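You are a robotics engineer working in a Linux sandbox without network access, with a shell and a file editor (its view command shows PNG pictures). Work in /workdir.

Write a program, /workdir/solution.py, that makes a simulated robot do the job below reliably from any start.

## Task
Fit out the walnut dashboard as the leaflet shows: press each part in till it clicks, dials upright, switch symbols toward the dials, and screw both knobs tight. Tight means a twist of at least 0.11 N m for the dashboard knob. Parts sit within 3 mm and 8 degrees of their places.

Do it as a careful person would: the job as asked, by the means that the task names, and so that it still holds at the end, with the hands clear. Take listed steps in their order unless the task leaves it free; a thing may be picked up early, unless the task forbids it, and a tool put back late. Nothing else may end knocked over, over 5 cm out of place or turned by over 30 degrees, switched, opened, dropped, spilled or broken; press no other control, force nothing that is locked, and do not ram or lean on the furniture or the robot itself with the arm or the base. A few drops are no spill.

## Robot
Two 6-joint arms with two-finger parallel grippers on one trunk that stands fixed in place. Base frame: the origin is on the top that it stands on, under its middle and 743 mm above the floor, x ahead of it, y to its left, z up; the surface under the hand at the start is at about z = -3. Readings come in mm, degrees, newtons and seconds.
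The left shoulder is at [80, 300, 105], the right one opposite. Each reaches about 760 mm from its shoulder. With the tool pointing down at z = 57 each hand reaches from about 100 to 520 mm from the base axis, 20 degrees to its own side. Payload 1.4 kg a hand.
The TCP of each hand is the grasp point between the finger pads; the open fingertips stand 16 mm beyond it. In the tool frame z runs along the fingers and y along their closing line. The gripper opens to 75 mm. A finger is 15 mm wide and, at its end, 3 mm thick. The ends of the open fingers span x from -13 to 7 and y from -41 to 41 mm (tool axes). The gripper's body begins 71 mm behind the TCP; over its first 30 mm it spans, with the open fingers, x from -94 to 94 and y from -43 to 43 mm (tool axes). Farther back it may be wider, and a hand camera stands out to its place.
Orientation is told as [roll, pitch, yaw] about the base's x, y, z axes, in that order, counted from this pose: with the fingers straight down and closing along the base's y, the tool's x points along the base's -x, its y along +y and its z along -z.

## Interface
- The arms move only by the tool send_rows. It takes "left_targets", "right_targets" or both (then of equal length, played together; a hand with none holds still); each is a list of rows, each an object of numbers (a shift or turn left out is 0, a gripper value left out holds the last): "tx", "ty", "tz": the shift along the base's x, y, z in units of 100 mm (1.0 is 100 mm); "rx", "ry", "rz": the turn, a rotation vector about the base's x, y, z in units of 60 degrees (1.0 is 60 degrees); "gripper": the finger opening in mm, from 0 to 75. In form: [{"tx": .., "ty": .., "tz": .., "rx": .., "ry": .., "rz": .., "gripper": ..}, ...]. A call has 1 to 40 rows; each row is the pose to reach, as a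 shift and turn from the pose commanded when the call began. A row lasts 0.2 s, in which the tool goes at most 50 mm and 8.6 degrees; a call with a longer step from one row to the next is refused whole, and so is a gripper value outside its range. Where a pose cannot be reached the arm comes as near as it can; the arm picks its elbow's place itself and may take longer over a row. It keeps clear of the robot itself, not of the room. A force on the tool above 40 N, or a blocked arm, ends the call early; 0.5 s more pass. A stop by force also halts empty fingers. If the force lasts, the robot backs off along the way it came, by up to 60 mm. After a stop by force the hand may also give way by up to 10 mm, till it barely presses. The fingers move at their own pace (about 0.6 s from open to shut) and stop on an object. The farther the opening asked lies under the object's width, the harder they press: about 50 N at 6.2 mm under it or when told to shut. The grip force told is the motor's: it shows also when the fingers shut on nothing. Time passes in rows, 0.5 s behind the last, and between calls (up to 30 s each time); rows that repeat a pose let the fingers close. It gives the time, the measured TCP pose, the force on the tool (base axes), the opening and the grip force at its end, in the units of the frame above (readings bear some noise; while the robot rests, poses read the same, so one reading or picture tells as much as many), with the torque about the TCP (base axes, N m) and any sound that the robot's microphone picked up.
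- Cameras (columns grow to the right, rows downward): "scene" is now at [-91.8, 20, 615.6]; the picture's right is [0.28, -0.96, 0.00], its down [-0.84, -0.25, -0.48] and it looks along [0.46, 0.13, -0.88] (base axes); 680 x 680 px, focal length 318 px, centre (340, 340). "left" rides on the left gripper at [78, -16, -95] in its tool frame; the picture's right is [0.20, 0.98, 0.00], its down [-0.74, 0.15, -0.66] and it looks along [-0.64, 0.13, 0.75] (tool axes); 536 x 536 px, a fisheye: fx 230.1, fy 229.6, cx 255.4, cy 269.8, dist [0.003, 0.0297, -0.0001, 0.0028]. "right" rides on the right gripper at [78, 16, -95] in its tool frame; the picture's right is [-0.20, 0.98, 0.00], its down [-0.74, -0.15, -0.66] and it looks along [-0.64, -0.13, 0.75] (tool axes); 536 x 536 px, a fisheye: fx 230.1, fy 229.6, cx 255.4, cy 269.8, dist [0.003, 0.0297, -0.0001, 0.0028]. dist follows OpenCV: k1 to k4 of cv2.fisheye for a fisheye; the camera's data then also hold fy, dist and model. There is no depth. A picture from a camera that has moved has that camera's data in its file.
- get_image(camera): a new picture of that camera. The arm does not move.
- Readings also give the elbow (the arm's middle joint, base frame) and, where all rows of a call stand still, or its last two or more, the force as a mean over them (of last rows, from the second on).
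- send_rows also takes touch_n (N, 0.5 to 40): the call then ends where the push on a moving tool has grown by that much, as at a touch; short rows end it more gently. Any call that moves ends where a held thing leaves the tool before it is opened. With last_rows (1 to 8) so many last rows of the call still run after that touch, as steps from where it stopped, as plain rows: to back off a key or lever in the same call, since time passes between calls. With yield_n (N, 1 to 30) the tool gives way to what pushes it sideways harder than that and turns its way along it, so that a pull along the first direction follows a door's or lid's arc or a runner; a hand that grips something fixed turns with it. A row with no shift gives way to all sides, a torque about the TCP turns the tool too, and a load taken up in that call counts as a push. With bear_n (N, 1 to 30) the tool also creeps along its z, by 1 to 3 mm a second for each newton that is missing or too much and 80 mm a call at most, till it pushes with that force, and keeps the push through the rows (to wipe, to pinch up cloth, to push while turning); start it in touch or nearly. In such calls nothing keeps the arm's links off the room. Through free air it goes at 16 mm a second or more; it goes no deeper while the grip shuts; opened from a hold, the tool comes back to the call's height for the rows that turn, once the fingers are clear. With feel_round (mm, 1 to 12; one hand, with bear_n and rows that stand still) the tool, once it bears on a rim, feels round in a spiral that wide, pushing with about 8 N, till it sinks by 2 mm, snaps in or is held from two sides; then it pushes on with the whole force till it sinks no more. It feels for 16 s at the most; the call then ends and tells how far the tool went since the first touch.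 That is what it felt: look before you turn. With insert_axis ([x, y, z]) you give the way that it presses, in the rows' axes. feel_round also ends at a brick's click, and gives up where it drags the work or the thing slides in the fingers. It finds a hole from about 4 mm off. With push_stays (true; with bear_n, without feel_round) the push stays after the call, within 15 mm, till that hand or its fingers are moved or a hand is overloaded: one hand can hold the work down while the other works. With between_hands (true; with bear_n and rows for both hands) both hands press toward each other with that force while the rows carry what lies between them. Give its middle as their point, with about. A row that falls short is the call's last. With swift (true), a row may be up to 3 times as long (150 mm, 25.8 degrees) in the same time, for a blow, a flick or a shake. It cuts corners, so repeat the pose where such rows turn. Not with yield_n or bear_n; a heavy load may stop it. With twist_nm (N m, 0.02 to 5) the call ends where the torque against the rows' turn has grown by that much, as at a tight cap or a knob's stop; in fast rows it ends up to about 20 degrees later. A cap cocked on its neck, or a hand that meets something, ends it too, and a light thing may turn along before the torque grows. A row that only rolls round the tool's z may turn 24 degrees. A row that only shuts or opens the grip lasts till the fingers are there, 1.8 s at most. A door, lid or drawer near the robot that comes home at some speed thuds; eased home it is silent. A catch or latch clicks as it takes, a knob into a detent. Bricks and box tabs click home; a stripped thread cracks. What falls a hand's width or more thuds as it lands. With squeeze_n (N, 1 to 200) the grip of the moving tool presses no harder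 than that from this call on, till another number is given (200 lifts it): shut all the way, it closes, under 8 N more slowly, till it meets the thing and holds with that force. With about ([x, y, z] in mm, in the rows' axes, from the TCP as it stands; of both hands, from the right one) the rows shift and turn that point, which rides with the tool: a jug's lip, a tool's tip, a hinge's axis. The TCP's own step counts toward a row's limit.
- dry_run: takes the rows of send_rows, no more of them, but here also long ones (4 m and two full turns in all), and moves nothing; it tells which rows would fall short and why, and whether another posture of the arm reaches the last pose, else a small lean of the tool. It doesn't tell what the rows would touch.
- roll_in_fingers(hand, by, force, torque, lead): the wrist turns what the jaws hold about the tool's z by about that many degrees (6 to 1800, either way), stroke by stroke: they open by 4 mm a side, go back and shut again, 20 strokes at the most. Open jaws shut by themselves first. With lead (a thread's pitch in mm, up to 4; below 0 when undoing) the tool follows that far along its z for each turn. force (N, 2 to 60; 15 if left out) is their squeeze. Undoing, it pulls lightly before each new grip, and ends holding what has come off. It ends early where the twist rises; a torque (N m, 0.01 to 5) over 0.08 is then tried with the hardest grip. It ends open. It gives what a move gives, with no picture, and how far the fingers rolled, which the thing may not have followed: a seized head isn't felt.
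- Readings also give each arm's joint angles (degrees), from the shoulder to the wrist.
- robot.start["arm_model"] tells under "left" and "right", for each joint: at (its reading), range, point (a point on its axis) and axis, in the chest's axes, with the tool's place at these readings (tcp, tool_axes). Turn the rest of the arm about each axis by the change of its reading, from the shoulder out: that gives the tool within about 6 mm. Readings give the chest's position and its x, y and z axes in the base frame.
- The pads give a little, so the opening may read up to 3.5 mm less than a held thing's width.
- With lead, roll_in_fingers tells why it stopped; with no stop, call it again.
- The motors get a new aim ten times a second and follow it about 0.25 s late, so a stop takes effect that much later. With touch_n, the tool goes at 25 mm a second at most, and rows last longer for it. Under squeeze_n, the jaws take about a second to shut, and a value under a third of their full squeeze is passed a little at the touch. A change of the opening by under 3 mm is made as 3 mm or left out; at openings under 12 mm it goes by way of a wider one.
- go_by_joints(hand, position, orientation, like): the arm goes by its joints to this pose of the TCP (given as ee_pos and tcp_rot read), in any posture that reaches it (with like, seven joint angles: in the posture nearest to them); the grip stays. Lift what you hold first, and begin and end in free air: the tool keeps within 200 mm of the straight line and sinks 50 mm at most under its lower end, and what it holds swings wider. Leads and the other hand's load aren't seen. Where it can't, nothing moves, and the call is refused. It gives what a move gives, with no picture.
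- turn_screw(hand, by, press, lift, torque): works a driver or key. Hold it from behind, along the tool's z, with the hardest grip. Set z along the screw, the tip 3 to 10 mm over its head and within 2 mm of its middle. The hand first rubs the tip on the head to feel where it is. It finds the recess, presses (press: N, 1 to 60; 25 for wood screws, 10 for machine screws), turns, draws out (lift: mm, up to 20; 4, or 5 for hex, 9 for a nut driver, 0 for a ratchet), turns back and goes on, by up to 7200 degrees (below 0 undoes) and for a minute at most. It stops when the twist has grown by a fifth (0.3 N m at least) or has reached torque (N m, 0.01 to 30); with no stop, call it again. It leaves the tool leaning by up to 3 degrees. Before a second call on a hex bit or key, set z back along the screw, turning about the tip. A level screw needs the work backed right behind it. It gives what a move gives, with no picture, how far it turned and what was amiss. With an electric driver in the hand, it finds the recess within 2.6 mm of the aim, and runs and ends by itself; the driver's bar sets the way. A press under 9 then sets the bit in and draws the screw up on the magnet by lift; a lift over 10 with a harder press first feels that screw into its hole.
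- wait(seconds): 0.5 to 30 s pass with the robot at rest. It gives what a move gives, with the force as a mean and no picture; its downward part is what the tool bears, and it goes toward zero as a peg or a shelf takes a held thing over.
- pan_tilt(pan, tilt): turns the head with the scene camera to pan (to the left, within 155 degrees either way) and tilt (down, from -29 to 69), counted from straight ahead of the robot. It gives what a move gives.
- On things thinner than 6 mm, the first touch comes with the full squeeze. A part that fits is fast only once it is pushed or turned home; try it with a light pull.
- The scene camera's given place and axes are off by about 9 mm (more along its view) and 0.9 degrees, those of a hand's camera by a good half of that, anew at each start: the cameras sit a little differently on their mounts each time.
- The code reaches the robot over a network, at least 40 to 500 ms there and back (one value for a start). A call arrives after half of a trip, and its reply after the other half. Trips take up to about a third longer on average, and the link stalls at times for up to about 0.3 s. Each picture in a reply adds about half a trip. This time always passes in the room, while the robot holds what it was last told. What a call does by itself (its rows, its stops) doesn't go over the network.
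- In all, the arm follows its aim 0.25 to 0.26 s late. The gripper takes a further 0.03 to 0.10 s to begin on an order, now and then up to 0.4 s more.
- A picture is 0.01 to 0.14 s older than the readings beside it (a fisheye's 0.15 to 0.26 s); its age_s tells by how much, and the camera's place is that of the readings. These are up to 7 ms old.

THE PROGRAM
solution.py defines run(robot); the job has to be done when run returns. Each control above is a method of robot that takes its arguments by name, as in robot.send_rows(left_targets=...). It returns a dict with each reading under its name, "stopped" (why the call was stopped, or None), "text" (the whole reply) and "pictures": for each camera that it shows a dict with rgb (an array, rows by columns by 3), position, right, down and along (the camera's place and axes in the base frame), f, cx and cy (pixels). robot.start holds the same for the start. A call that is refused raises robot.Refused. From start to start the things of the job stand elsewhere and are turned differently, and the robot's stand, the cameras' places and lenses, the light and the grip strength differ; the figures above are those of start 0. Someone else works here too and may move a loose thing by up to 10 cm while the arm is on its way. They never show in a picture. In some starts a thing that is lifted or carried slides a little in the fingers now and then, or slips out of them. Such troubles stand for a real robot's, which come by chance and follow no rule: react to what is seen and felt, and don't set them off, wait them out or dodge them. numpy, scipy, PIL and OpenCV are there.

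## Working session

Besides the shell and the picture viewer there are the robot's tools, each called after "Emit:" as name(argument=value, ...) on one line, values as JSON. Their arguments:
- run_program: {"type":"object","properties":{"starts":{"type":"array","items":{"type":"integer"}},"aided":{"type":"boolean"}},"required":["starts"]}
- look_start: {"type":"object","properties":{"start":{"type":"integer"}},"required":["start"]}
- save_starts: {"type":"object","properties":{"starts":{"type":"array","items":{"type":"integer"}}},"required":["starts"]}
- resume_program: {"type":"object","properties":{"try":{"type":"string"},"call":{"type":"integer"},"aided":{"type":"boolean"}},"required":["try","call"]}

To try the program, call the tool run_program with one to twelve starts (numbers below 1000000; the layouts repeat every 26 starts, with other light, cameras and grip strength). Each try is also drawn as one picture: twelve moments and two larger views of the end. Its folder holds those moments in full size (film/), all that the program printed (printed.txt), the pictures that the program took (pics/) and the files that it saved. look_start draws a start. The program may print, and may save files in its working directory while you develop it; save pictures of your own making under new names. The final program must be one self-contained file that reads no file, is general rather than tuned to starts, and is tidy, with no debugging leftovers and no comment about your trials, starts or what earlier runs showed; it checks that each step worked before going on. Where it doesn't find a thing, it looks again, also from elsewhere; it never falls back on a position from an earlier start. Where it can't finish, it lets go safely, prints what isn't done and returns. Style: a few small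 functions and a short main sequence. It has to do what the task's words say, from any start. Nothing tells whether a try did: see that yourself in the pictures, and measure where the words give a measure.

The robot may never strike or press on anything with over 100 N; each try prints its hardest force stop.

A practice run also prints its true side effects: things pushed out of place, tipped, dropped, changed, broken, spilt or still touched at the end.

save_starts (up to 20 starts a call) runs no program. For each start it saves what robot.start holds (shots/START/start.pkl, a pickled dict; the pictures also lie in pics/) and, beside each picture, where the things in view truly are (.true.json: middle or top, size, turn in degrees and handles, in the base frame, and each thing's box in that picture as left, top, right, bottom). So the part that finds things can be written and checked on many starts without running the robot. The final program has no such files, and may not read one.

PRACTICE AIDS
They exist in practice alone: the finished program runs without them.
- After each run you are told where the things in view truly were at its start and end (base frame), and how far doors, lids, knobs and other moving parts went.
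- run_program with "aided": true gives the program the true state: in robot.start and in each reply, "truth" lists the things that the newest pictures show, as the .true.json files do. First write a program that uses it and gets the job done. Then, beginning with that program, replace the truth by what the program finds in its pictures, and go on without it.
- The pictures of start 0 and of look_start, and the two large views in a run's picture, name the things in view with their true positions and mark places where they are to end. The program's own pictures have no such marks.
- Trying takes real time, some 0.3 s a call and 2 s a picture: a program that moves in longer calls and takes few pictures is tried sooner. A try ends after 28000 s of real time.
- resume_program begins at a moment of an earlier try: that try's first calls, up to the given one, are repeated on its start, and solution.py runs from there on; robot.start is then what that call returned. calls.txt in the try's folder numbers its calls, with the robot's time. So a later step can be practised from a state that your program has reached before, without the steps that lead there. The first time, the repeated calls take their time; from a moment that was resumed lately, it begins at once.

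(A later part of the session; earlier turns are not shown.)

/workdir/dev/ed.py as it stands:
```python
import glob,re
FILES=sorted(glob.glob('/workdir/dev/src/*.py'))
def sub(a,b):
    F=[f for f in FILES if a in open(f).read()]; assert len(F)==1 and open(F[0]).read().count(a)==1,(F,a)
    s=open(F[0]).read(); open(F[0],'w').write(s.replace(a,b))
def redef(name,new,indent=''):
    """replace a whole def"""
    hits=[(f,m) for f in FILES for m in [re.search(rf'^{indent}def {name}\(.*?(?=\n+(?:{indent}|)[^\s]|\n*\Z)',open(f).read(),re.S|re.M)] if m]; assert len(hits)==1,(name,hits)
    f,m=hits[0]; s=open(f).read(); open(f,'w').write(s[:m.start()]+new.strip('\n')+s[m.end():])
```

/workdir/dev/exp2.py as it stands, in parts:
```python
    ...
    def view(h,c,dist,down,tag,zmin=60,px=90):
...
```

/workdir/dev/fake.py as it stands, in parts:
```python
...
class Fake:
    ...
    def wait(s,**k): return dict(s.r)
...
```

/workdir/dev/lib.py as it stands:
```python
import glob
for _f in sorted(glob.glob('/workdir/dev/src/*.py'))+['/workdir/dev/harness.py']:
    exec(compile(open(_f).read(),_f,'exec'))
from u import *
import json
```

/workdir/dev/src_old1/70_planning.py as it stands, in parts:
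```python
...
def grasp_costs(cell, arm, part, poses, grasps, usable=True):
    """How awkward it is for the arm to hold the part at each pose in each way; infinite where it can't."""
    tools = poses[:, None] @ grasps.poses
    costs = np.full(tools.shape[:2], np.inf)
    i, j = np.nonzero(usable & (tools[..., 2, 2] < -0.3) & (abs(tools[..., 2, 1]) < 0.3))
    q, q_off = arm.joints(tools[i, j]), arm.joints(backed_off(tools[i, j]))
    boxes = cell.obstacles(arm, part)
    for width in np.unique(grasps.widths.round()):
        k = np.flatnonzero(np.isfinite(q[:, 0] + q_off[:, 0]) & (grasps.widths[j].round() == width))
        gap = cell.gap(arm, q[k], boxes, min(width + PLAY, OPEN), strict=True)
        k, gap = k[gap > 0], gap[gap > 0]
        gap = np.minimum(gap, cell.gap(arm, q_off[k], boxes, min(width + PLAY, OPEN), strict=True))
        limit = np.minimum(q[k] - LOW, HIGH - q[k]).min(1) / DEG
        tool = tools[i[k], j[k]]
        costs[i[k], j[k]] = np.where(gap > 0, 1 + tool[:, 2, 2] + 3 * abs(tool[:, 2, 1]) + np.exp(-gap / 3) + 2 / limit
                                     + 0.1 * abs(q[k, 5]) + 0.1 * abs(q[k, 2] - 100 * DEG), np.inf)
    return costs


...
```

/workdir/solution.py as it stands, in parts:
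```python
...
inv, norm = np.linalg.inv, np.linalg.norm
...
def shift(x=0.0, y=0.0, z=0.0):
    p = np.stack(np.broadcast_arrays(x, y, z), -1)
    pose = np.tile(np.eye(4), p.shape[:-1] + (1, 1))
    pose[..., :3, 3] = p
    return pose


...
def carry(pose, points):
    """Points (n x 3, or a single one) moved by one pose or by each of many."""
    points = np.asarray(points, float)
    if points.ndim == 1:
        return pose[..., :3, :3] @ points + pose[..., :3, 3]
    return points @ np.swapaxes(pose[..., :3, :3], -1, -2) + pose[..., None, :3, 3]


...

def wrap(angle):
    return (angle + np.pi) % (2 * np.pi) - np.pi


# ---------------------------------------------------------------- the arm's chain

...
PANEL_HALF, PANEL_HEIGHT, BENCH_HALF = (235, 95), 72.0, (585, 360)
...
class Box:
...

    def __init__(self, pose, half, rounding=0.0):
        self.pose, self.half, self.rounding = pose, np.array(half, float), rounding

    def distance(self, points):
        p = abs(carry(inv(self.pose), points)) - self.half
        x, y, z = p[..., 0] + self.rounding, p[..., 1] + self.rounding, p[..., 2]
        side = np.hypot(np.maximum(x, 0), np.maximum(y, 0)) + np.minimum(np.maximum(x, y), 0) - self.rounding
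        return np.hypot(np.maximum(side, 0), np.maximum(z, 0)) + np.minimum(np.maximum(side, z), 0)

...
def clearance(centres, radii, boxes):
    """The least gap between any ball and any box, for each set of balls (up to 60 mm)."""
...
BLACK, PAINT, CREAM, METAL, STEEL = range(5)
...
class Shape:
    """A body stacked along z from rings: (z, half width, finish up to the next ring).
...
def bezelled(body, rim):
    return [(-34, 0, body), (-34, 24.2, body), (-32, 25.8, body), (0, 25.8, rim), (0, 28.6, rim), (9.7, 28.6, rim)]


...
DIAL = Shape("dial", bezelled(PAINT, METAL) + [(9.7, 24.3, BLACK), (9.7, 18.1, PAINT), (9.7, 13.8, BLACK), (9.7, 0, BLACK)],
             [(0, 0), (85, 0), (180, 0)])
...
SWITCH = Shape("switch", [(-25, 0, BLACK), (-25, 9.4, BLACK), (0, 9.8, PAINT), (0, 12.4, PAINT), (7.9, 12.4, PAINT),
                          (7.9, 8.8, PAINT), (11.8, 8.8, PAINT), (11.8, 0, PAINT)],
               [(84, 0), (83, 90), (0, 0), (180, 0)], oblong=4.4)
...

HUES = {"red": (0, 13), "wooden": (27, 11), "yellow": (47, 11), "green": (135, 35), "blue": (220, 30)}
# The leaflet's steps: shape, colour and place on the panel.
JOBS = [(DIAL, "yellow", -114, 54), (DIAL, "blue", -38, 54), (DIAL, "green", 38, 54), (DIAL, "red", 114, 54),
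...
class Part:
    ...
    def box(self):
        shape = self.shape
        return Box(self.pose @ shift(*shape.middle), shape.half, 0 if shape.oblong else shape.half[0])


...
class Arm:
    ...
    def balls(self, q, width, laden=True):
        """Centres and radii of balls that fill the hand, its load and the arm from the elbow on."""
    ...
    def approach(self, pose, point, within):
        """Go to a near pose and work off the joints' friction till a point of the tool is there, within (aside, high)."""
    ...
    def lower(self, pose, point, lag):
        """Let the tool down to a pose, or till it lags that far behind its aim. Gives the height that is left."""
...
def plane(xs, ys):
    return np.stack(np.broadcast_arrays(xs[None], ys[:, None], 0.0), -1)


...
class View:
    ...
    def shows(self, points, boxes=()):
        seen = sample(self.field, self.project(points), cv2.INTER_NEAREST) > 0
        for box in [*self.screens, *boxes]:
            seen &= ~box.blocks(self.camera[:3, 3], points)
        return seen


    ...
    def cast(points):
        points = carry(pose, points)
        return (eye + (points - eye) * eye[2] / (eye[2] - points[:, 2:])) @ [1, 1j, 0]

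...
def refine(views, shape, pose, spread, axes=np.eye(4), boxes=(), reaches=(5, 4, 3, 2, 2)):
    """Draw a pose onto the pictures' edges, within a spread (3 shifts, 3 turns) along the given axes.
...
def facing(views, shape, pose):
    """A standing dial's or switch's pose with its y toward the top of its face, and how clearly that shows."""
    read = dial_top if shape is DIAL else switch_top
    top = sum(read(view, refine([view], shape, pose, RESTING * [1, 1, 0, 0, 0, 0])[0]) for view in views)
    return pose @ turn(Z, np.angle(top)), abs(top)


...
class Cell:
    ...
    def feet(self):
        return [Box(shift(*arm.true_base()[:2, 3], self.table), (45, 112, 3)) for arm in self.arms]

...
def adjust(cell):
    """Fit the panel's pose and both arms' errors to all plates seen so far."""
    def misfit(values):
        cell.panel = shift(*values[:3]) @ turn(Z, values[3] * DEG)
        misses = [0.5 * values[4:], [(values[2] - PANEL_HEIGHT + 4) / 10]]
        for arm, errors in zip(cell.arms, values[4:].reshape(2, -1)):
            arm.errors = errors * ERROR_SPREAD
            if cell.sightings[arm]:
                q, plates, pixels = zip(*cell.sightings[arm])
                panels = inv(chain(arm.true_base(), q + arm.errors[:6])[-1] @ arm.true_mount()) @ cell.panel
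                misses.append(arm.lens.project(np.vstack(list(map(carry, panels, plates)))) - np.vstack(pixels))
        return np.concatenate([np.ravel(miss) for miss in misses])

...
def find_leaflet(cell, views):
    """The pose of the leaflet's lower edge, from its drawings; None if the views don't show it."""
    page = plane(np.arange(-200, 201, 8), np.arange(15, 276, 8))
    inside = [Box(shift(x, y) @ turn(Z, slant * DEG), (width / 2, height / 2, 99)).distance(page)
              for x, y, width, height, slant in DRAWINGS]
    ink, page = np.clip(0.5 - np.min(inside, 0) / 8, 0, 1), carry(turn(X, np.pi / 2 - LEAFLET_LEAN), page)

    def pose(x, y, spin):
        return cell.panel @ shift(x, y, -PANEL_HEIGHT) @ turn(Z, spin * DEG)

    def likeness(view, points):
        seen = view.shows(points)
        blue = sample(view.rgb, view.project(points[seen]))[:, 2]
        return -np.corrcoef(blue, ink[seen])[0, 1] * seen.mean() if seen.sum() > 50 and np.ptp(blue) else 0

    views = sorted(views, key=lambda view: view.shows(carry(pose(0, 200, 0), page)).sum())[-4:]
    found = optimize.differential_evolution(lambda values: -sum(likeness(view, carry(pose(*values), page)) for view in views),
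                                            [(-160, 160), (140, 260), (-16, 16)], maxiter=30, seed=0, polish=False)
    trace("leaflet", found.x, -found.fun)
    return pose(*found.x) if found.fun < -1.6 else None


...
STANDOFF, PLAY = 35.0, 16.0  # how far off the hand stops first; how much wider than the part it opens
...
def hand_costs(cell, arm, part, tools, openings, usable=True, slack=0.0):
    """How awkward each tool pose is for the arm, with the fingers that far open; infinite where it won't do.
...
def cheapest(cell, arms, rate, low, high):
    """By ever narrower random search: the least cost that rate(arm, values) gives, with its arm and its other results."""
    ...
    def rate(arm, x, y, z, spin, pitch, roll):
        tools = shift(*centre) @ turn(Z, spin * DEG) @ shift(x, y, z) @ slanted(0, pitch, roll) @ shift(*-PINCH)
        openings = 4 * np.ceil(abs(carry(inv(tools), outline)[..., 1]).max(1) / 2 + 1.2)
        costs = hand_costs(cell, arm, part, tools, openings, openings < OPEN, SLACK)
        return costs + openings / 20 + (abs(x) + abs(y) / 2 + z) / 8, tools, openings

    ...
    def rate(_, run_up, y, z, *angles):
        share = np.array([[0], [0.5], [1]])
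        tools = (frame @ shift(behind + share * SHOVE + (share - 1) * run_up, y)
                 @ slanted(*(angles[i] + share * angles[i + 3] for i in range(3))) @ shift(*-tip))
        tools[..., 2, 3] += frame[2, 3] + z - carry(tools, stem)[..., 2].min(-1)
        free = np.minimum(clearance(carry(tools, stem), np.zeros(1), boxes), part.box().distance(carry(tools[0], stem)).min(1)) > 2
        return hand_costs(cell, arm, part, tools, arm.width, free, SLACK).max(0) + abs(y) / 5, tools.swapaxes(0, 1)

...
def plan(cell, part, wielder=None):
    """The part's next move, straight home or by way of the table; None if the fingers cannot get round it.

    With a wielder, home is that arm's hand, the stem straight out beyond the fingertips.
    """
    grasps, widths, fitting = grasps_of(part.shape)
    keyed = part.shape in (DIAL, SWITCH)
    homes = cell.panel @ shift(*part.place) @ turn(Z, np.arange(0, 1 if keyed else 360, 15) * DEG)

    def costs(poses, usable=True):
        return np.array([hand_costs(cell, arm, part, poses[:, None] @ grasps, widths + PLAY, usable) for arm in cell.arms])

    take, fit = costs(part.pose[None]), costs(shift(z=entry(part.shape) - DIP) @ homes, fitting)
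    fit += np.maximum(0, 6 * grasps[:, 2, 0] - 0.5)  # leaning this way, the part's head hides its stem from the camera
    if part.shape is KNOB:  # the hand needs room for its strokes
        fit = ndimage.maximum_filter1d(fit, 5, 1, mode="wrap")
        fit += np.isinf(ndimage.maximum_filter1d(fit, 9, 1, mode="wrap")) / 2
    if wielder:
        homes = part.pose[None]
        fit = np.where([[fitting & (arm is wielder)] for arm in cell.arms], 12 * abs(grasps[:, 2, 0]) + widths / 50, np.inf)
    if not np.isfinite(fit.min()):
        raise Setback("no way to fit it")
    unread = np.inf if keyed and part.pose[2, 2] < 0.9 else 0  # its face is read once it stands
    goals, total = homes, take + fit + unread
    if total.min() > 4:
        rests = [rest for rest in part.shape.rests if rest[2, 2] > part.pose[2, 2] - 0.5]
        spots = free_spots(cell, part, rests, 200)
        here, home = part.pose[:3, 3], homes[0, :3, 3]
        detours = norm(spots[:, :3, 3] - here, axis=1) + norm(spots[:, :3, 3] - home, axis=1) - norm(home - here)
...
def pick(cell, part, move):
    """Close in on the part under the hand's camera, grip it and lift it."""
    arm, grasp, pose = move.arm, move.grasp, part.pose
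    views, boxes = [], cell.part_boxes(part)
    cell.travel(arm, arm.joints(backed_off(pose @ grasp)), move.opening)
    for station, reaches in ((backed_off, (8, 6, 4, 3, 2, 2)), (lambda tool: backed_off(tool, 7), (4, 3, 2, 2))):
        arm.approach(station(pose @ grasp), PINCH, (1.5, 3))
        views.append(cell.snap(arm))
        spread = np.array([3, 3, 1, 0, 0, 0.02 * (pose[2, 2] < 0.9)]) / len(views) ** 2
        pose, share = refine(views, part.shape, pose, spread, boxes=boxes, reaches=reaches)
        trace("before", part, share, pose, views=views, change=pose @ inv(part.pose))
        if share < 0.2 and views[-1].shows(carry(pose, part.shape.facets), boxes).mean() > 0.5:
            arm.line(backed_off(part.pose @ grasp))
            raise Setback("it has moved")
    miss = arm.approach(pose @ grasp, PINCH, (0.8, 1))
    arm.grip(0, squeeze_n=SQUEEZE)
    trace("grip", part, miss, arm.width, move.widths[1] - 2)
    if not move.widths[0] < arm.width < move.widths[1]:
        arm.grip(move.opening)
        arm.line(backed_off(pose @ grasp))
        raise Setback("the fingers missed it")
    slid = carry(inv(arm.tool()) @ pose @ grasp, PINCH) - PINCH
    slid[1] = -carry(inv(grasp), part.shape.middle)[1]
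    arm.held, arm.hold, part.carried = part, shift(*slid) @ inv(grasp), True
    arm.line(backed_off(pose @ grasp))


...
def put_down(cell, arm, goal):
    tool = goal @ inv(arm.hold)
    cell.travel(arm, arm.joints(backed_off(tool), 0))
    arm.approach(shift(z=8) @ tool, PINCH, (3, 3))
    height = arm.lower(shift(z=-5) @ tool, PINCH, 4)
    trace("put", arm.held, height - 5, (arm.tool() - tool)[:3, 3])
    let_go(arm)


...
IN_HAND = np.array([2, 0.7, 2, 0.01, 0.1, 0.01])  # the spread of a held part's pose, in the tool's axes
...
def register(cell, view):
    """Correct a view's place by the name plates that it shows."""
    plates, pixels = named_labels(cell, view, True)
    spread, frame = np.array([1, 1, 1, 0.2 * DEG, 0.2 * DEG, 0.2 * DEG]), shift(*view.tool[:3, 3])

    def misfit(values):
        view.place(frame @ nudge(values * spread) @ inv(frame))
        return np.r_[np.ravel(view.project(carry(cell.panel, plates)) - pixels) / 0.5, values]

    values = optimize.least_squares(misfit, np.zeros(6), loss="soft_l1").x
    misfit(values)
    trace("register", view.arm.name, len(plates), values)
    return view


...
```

```bash
cd /workdir/dev; cat > final.py <<'E'
# final.py : the clean solution.py
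import glob, re, ast, builtins
s = ''.join(open(f).read() for f in sorted(glob.glob('/workdir/dev/src/*.py')))
s = re.sub(r'^ *trace\(.*\n', '', s, flags=re.M)
for a in ('miss = arm.approach(', 'height = arm.lower('):
    s = s.replace(a, a.split(' = ')[1])
s = s.replace('    values = optimize.least_squares(misfit, np.zeros(6), loss="soft_l1").x\n    misfit(values)\n',
              '    misfit(optimize.least_squares(misfit, np.zeros(6), loss="soft_l1").x)\n')
s = s.rstrip() + '\n'
tree = ast.parse(s)
loads = {n.id for n in ast.walk(tree) if isinstance(n, ast.Name) and isinstance(n.ctx, ast.Load)}
attrs = {n.attr for n in ast.walk(tree) if isinstance(n, ast.Attribute) and isinstance(n.ctx, ast.Load)}
stores = {n.id for n in ast.walk(tree) if isinstance(n, ast.Name) and isinstance(n.ctx, ast.Store)}
defs = {n.name for n in ast.walk(tree) if isinstance(n, (ast.FunctionDef, ast.ClassDef))}
args = {n.arg for n in ast.walk(tree) if isinstance(n, ast.arg)} | {n.name for n in ast.walk(tree) if isinstance(n, ast.ExceptHandler)}
imps = {(a.asname or a.name) for n in ast.walk(tree) if isinstance(n, (ast.Import, ast.ImportFrom)) for a in n.names}
print('undefined', loads - stores - defs - args - imps - set(dir(builtins)))
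print('unused globals/defs', (stores | defs | imps) - loads - attrs - {'run', '__init__', '_'})
print('unused attrs', {n.attr for n in ast.walk(tree) if isinstance(n, ast.Attribute) and isinstance(n.ctx, ast.Store)} - attrs)
for f in ast.walk(tree):
    if isinstance(f, ast.FunctionDef):
        N = [n for n in ast.walk(f) if isinstance(n, ast.Name)]
        u = ({n.id for n in N if isinstance(n.ctx, ast.Store)} | {a.arg for a in f.args.args}) - {n.id for n in N if isinstance(n.ctx, ast.Load)} - {'_', 'self'}
        if u: print('unused in', f.name, u)
for i, l in enumerate(s.splitlines()):
    if len(l) > 120: print(i + 1, len(l), l)
open('/workdir/solution.py', 'w').write(s); print(len(s.splitlines()), 'lines')
E
python final.py
```

```text
undefined set()
unused globals/defs {'wrap'}
unused attrs set()
unused in overlooks {'seen'}
177 121         near = ((abs(centres[..., 0] - box.pose[0, 3]) < extent[0]) & (abs(centres[..., 1] - box.pose[1, 3]) < extent[1])
246 124 DIAL = Shape("dial", bezelled(PAINT, METAL) + [(9.7, 24.3, BLACK), (9.7, 18.1, PAINT), (9.7, 13.8, BLACK), (9.7, 0, BLACK)],
255 123 LIGHTER = Shape("lighter", [(-25.7, 0, STEEL), (-25.7, 9.8, STEEL), (-24, 10.4, STEEL), (0, 10.4, METAL), (0, 13.3, METAL),
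375 122         return np.concatenate([carry(link, b[:, :3]) for link, b in sets], -2), np.concatenate([b[:, 3] for _, b in sets])
436 124         """In free air, make the commanded pose known again. The robot refuses this close to itself; then it has to wait."""
472 122         """Go to a near pose and work off the joints' friction till a point of the tool is there, within (aside, high)."""
669 128     return (cast(np.vstack([shape.facets[facets], lines, lines])), np.r_[shape.finishes[facets], np.repeat([5, 6], len(lines))],
785 126         near = sorted((view for view in views if view.shows(place, known)), key=lambda view: norm(view.camera[:3, 3] - place))
793 129                 doubts = [norm(decoy - place) < 40 for decoy in part.decoys] + [foot.distance(place) < 8 for foot in cell.feet()]
851 124         return carry(self.panel @ shift(z=-PANEL_HEIGHT), plane(*(np.arange(-half, half + 1, step) for half in BENCH_HALF)))
931 124             stray = self.random.normal([0, -0.4, -0.3, 0.3, 0, 0], 0.5) * self.random.uniform(0, min(0.1 + step / 100, 0.8))
1069 126     found = optimize.differential_evolution(lambda values: -sum(likeness(view, carry(pose(*values), page)) for view in views),
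1200 122     """By ever narrower random search: the least cost that rate(arm, values) gives, with its arm and its other results."""
1208 122             values = np.clip(cell.random.normal(values[np.resize(best, 300)], spread * np.subtract(high, low)), low, high)
1227 123     cost, arm, tool, opening = cheapest(cell, cell.arms, rate, (-7, -20, 0, -200, -66, -25), (7, 20, highest, 200, 66, 25))
1238 126     stem, tip = carry(arm.hold, shape.edges[shape.edges[:, 2] < shape.middle[2]][::11]), carry(arm.hold, [0, 0, shape.bottom])
1247 131         free = np.minimum(clearance(carry(tools, stem), np.zeros(1), boxes), part.box().distance(carry(tools[0], stem)).min(1)) > 2
1250 134     cost, _, tools = cheapest(cell, [arm], rate, (2, -6, 4, -200, -55, -40, -25, -20, -20), (20, 6, highest, 200, 55, 40, 25, 20, 20))
1264 123         return np.array([hand_costs(cell, arm, part, poses[:, None] @ grasps, widths + PLAY, usable) for arm in cell.arms])
1273 124         fit = np.where([[fitting & (arm is wielder)] for arm in cell.arms], 12 * abs(grasps[:, 2, 0]) + widths / 50, np.inf)
1334 122             part.pose, clear = facing(views, part.shape, pose) if standing and part.shape in (DIAL, SWITCH) else (pose, 1)
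1387 123     costs = hand_costs(cell, arm, arm.held, shift(z=3) @ spots @ inv(arm.hold), arm.width + PLAY, slack=1) - spots[:, 2, 2]
1474 126     poses, shares = map(np.array, zip(*(refine(views, part.shape, guess, IN_HAND, tool, boxes) for guess in guesses[likely])))
1725 lines
```

```bash
cd /workdir/dev; python - <<'E'
from ed import *
sub('''def wrap(angle):
    return (angle + np.pi) % (2 * np.pi) - np.pi


''','')
sub('''        near = ((abs(centres[..., 0] - box.pose[0, 3]) < extent[0]) & (abs(centres[..., 1] - box.pose[1, 3]) < extent[1])
                & (abs(centres[..., 2] - box.pose[2, 3]) < extent[2]))
''','''        in_x, in_y, in_z = (abs(centres[..., axis] - box.pose[axis, 3]) < extent[axis] for axis in (X, Y, Z))
        near = in_x & in_y & in_z
''')
sub('''DIAL = Shape("dial", bezelled(PAINT, METAL) + [(9.7, 24.3, BLACK), (9.7, 18.1, PAINT), (9.7, 13.8, BLACK), (9.7, 0, BLACK)],
             [(0, 0), (85, 0), (180, 0)])''','''DIAL = Shape("dial", bezelled(PAINT, METAL) + [(9.7, 24.3, BLACK), (9.7, 18.1, PAINT), (9.7, 13.8, BLACK),
                                               (9.7, 0, BLACK)], [(0, 0), (85, 0), (180, 0)])''')
sub('''LIGHTER = Shape("lighter", [(-25.7, 0, STEEL), (-25.7, 9.8, STEEL), (-24, 10.4, STEEL), (0, 10.4, METAL), (0, 13.3, METAL),
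                            (15.5, 12.5, METAL), (15.5, 8.1, BLACK), (16, 8.1, BLACK), (16, 0, BLACK)],
                [(83, 0), (0, 0), (180, 0)])''','''LIGHTER = Shape("lighter", [(-25.7, 0, STEEL), (-25.7, 9.8, STEEL), (-24, 10.4, STEEL), (0, 10.4, METAL),
                            (0, 13.3, METAL), (15.5, 12.5, METAL), (15.5, 8.1, BLACK), (16, 8.1, BLACK),
                            (16, 0, BLACK)], [(83, 0), (0, 0), (180, 0)])''')
sub('''        return np.concatenate([carry(link, b[:, :3]) for link, b in sets], -2), np.concatenate([b[:, 3] for _, b in sets])
''','''        centres = np.concatenate([carry(link, balls[:, :3]) for link, balls in sets], -2)
        return centres, np.concatenate([balls[:, 3] for _, balls in sets])
''')
sub('''"""In free air, make the commanded pose known again. The robot refuses this close to itself; then it has to wait."""''',
    '''"""In free air, make the commanded pose known again; close to itself the robot refuses, and it has to wait."""''')
sub('''"""Go to a near pose and work off the joints' friction till a point of the tool is there, within (aside, high)."""''',
    '''"""Go to a near pose, working off the joints' friction till a point of the tool is within (aside, high)."""''')
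sub('''    return (cast(np.vstack([shape.facets[facets], lines, lines])), np.r_[shape.finishes[facets], np.repeat([5, 6], len(lines))],
''','''    return (cast(np.vstack([shape.facets[facets], lines, lines])),
            np.r_[shape.finishes[facets], np.repeat([5, 6], len(lines))],
''')
sub('''        near = sorted((view for view in views if view.shows(place, known)), key=lambda view: norm(view.camera[:3, 3] - place))
''','''        near = [view for view in views if view.shows(place, known)]
        near.sort(key=lambda view: norm(view.camera[:3, 3] - place))
''')
sub('''                doubts = [norm(decoy - place) < 40 for decoy in part.decoys] + [foot.distance(place) < 8 for foot in cell.feet()]
''','''                doubts = [norm(decoy - place) < 40 for decoy in part.decoys]
                doubts += [foot.distance(place) < 8 for foot in cell.feet()]
''')
sub('''        return carry(self.panel @ shift(z=-PANEL_HEIGHT), plane(*(np.arange(-half, half + 1, step) for half in BENCH_HALF)))
''','''        xs, ys = (np.arange(-half, half + 1, step) for half in BENCH_HALF)
        return carry(self.panel @ shift(z=-PANEL_HEIGHT), plane(xs, ys))
''')
sub('''            stray = self.random.normal([0, -0.4, -0.3, 0.3, 0, 0], 0.5) * self.random.uniform(0, min(0.1 + step / 100, 0.8))
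''','''            stray = self.random.normal([0, -0.4, -0.3, 0.3, 0, 0], 0.5)
            stray *= self.random.uniform(0, min(0.1 + step / 100, 0.8))
''')
sub('''    views = sorted(views, key=lambda view: view.shows(carry(pose(0, 200, 0), page)).sum())[-4:]
    found = optimize.differential_evolution(lambda values: -sum(likeness(view, carry(pose(*values), page)) for view in views),
                                            [(-160, 160), (140, 260), (-16, 16)], maxiter=30, seed=0, polish=False)
''','''    def misfit(values):
        return -sum(likeness(view, carry(pose(*values), page)) for view in views)

    views = sorted(views, key=lambda view: view.shows(carry(pose(0, 200, 0), page)).sum())[-4:]
    bounds = [(-160, 160), (140, 260), (-16, 16)]
    found = optimize.differential_evolution(misfit, bounds, maxiter=30, seed=0, polish=False)
''')
sub('''"""By ever narrower random search: the least cost that rate(arm, values) gives, with its arm and its other results."""''',
    '''"""By ever narrower random search: the least cost that rate(arm, values) gives, its arm and its other results."""''')
sub('''            values = np.clip(cell.random.normal(values[np.resize(best, 300)], spread * np.subtract(high, low)), low, high)
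''','''            values = cell.random.normal(values[np.resize(best, 300)], spread * np.subtract(high, low)).clip(low, high)
''')
sub('''    cost, arm, tool, opening = cheapest(cell, cell.arms, rate, (-7, -20, 0, -200, -66, -25), (7, 20, highest, 200, 66, 25))
''','''    low, high = (-7, -20, 0, -200, -66, -25), (7, 20, highest, 200, 66, 25)
    cost, arm, tool, opening = cheapest(cell, cell.arms, rate, low, high)
''')
sub('''    stem, tip = carry(arm.hold, shape.edges[shape.edges[:, 2] < shape.middle[2]][::11]), carry(arm.hold, [0, 0, shape.bottom])
''','''    stem = carry(arm.hold, shape.edges[shape.edges[:, 2] < shape.middle[2]][::11])
    tip = carry(arm.hold, [0, 0, shape.bottom])
''')
sub('''        free = np.minimum(clearance(carry(tools, stem), np.zeros(1), boxes), part.box().distance(carry(tools[0], stem)).min(1)) > 2
''','''        stems = carry(tools, stem)
        free = np.minimum(clearance(stems, np.zeros(1), boxes), part.box().distance(stems[0]).min(1)) > 2
''')
sub('''    cost, _, tools = cheapest(cell, [arm], rate, (2, -6, 4, -200, -55, -40, -25, -20, -20), (20, 6, highest, 200, 55, 40, 25, 20, 20))
''','''    low, high = (2, -6, 4, -200, -55, -40, -25, -20, -20), (20, 6, highest, 200, 55, 40, 25, 20, 20)
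    cost, _, tools = cheapest(cell, [arm], rate, low, high)
''')
sub('''        return np.array([hand_costs(cell, arm, part, poses[:, None] @ grasps, widths + PLAY, usable) for arm in cell.arms])
''','''        tools = poses[:, None] @ grasps
        return np.array([hand_costs(cell, arm, part, tools, widths + PLAY, usable) for arm in cell.arms])
''')
sub('''        homes = part.pose[None]
        fit = np.where([[fitting & (arm is wielder)] for arm in cell.arms], 12 * abs(grasps[:, 2, 0]) + widths / 50, np.inf)
''','''        homes, wielded = part.pose[None], [[fitting & (arm is wielder)] for arm in cell.arms]
        fit = np.where(wielded, 12 * abs(grasps[:, 2, 0]) + widths / 50, np.inf)
''')
sub('''            part.pose, clear = facing(views, part.shape, pose) if standing and part.shape in (DIAL, SWITCH) else (pose, 1)
''','''            part.pose, clear = facing(views, part.shape, pose) if standing and part.shape in KEYED else (pose, 1)
''')
sub('''    keyed = part.shape in (DIAL, SWITCH)
''','''    keyed = part.shape in KEYED
''')
sub('''
HUES = {''','''KEYED = (DIAL, SWITCH)  # these have to be the right way round

HUES = {''')
sub('''    costs = hand_costs(cell, arm, arm.held, shift(z=3) @ spots @ inv(arm.hold), arm.width + PLAY, slack=1) - spots[:, 2, 2]
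    costs += norm(spots[:, :3, 3] - arm.tool()[:3, 3], axis=1) / 500
''','''    costs = hand_costs(cell, arm, arm.held, shift(z=3) @ spots @ inv(arm.hold), arm.width + PLAY, slack=1)
    costs += norm(spots[:, :3, 3] - arm.tool()[:3, 3], axis=1) / 500 - spots[:, 2, 2]
''')
sub('''    poses, shares = map(np.array, zip(*(refine(views, part.shape, guess, IN_HAND, tool, boxes) for guess in guesses[likely])))
''','''    fits = [refine(views, part.shape, guess, IN_HAND, tool, boxes) for guess in guesses[likely]]
    poses, shares = map(np.array, zip(*fits))
''')
E
grep -n "wrap(" *.py | head -5; python final.py; grep -n "approach(\|\.lower(" ../solution.py | grep "=" ; for n in 0 8; do python t10.py $n 2>&1 | tail -3 & done; wait
```

```text
undefined set()
unused globals/defs set()
unused attrs set()
unused in overlooks {'seen'}
1737 lines
1390:    arm.approach(shift(z=8) @ tool, PINCH, (3, 3))
1391:    arm.lower(shift(z=-5) @ tool, PINCH, 4)
1514:    arm.approach(shift(z=2 * HOVER) @ mouth @ inv(arm.hold), carry(arm.hold, foot), (2, 3))
1523:            arm.approach(shift(z=height) @ tool, carry(arm.hold, foot), within)
1524:        depth = DIP - arm.lower(shift(z=-DIP) @ tool, carry(arm.hold, foot), 6)
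1539:    arm.lower(shift(z=1 - room.cumprod().sum()) @ tool, PINCH, 7)
1595:    arm.approach(shift(z=proud + 5) @ tool, FINGERTIP, (1, 3))
1636:    arm.lower(shift(z=-6) @ arm.tool(), PINCH, 4)
1643:        arm.approach(shift(z=-KNOB_PITCH * min(turned / 360, 8)) @ start, PINCH, (1, 1.5))
0 calls 1004 229 5621 102 [1.4 9. ] [ 0 91  1 67  6  3  0  4  0  1] plans 29 pinches ['704 pinch green switch 3.12 right']
8 calls 1123 250 6529 291 [2.58 9.  ] [ 0 94  0 77  7  8  6  3  3  2] plans 32 pinches ['404 pinch blue lamp 64.30 right', '428 pinch blue lamp 63.33 right', '457 pinch blue lamp 6.40 right', '487 pinch blue lamp 4.19 left', '517 pinch blue lamp 2.82 left', '683 pinch blue switch 4.67 right']
```

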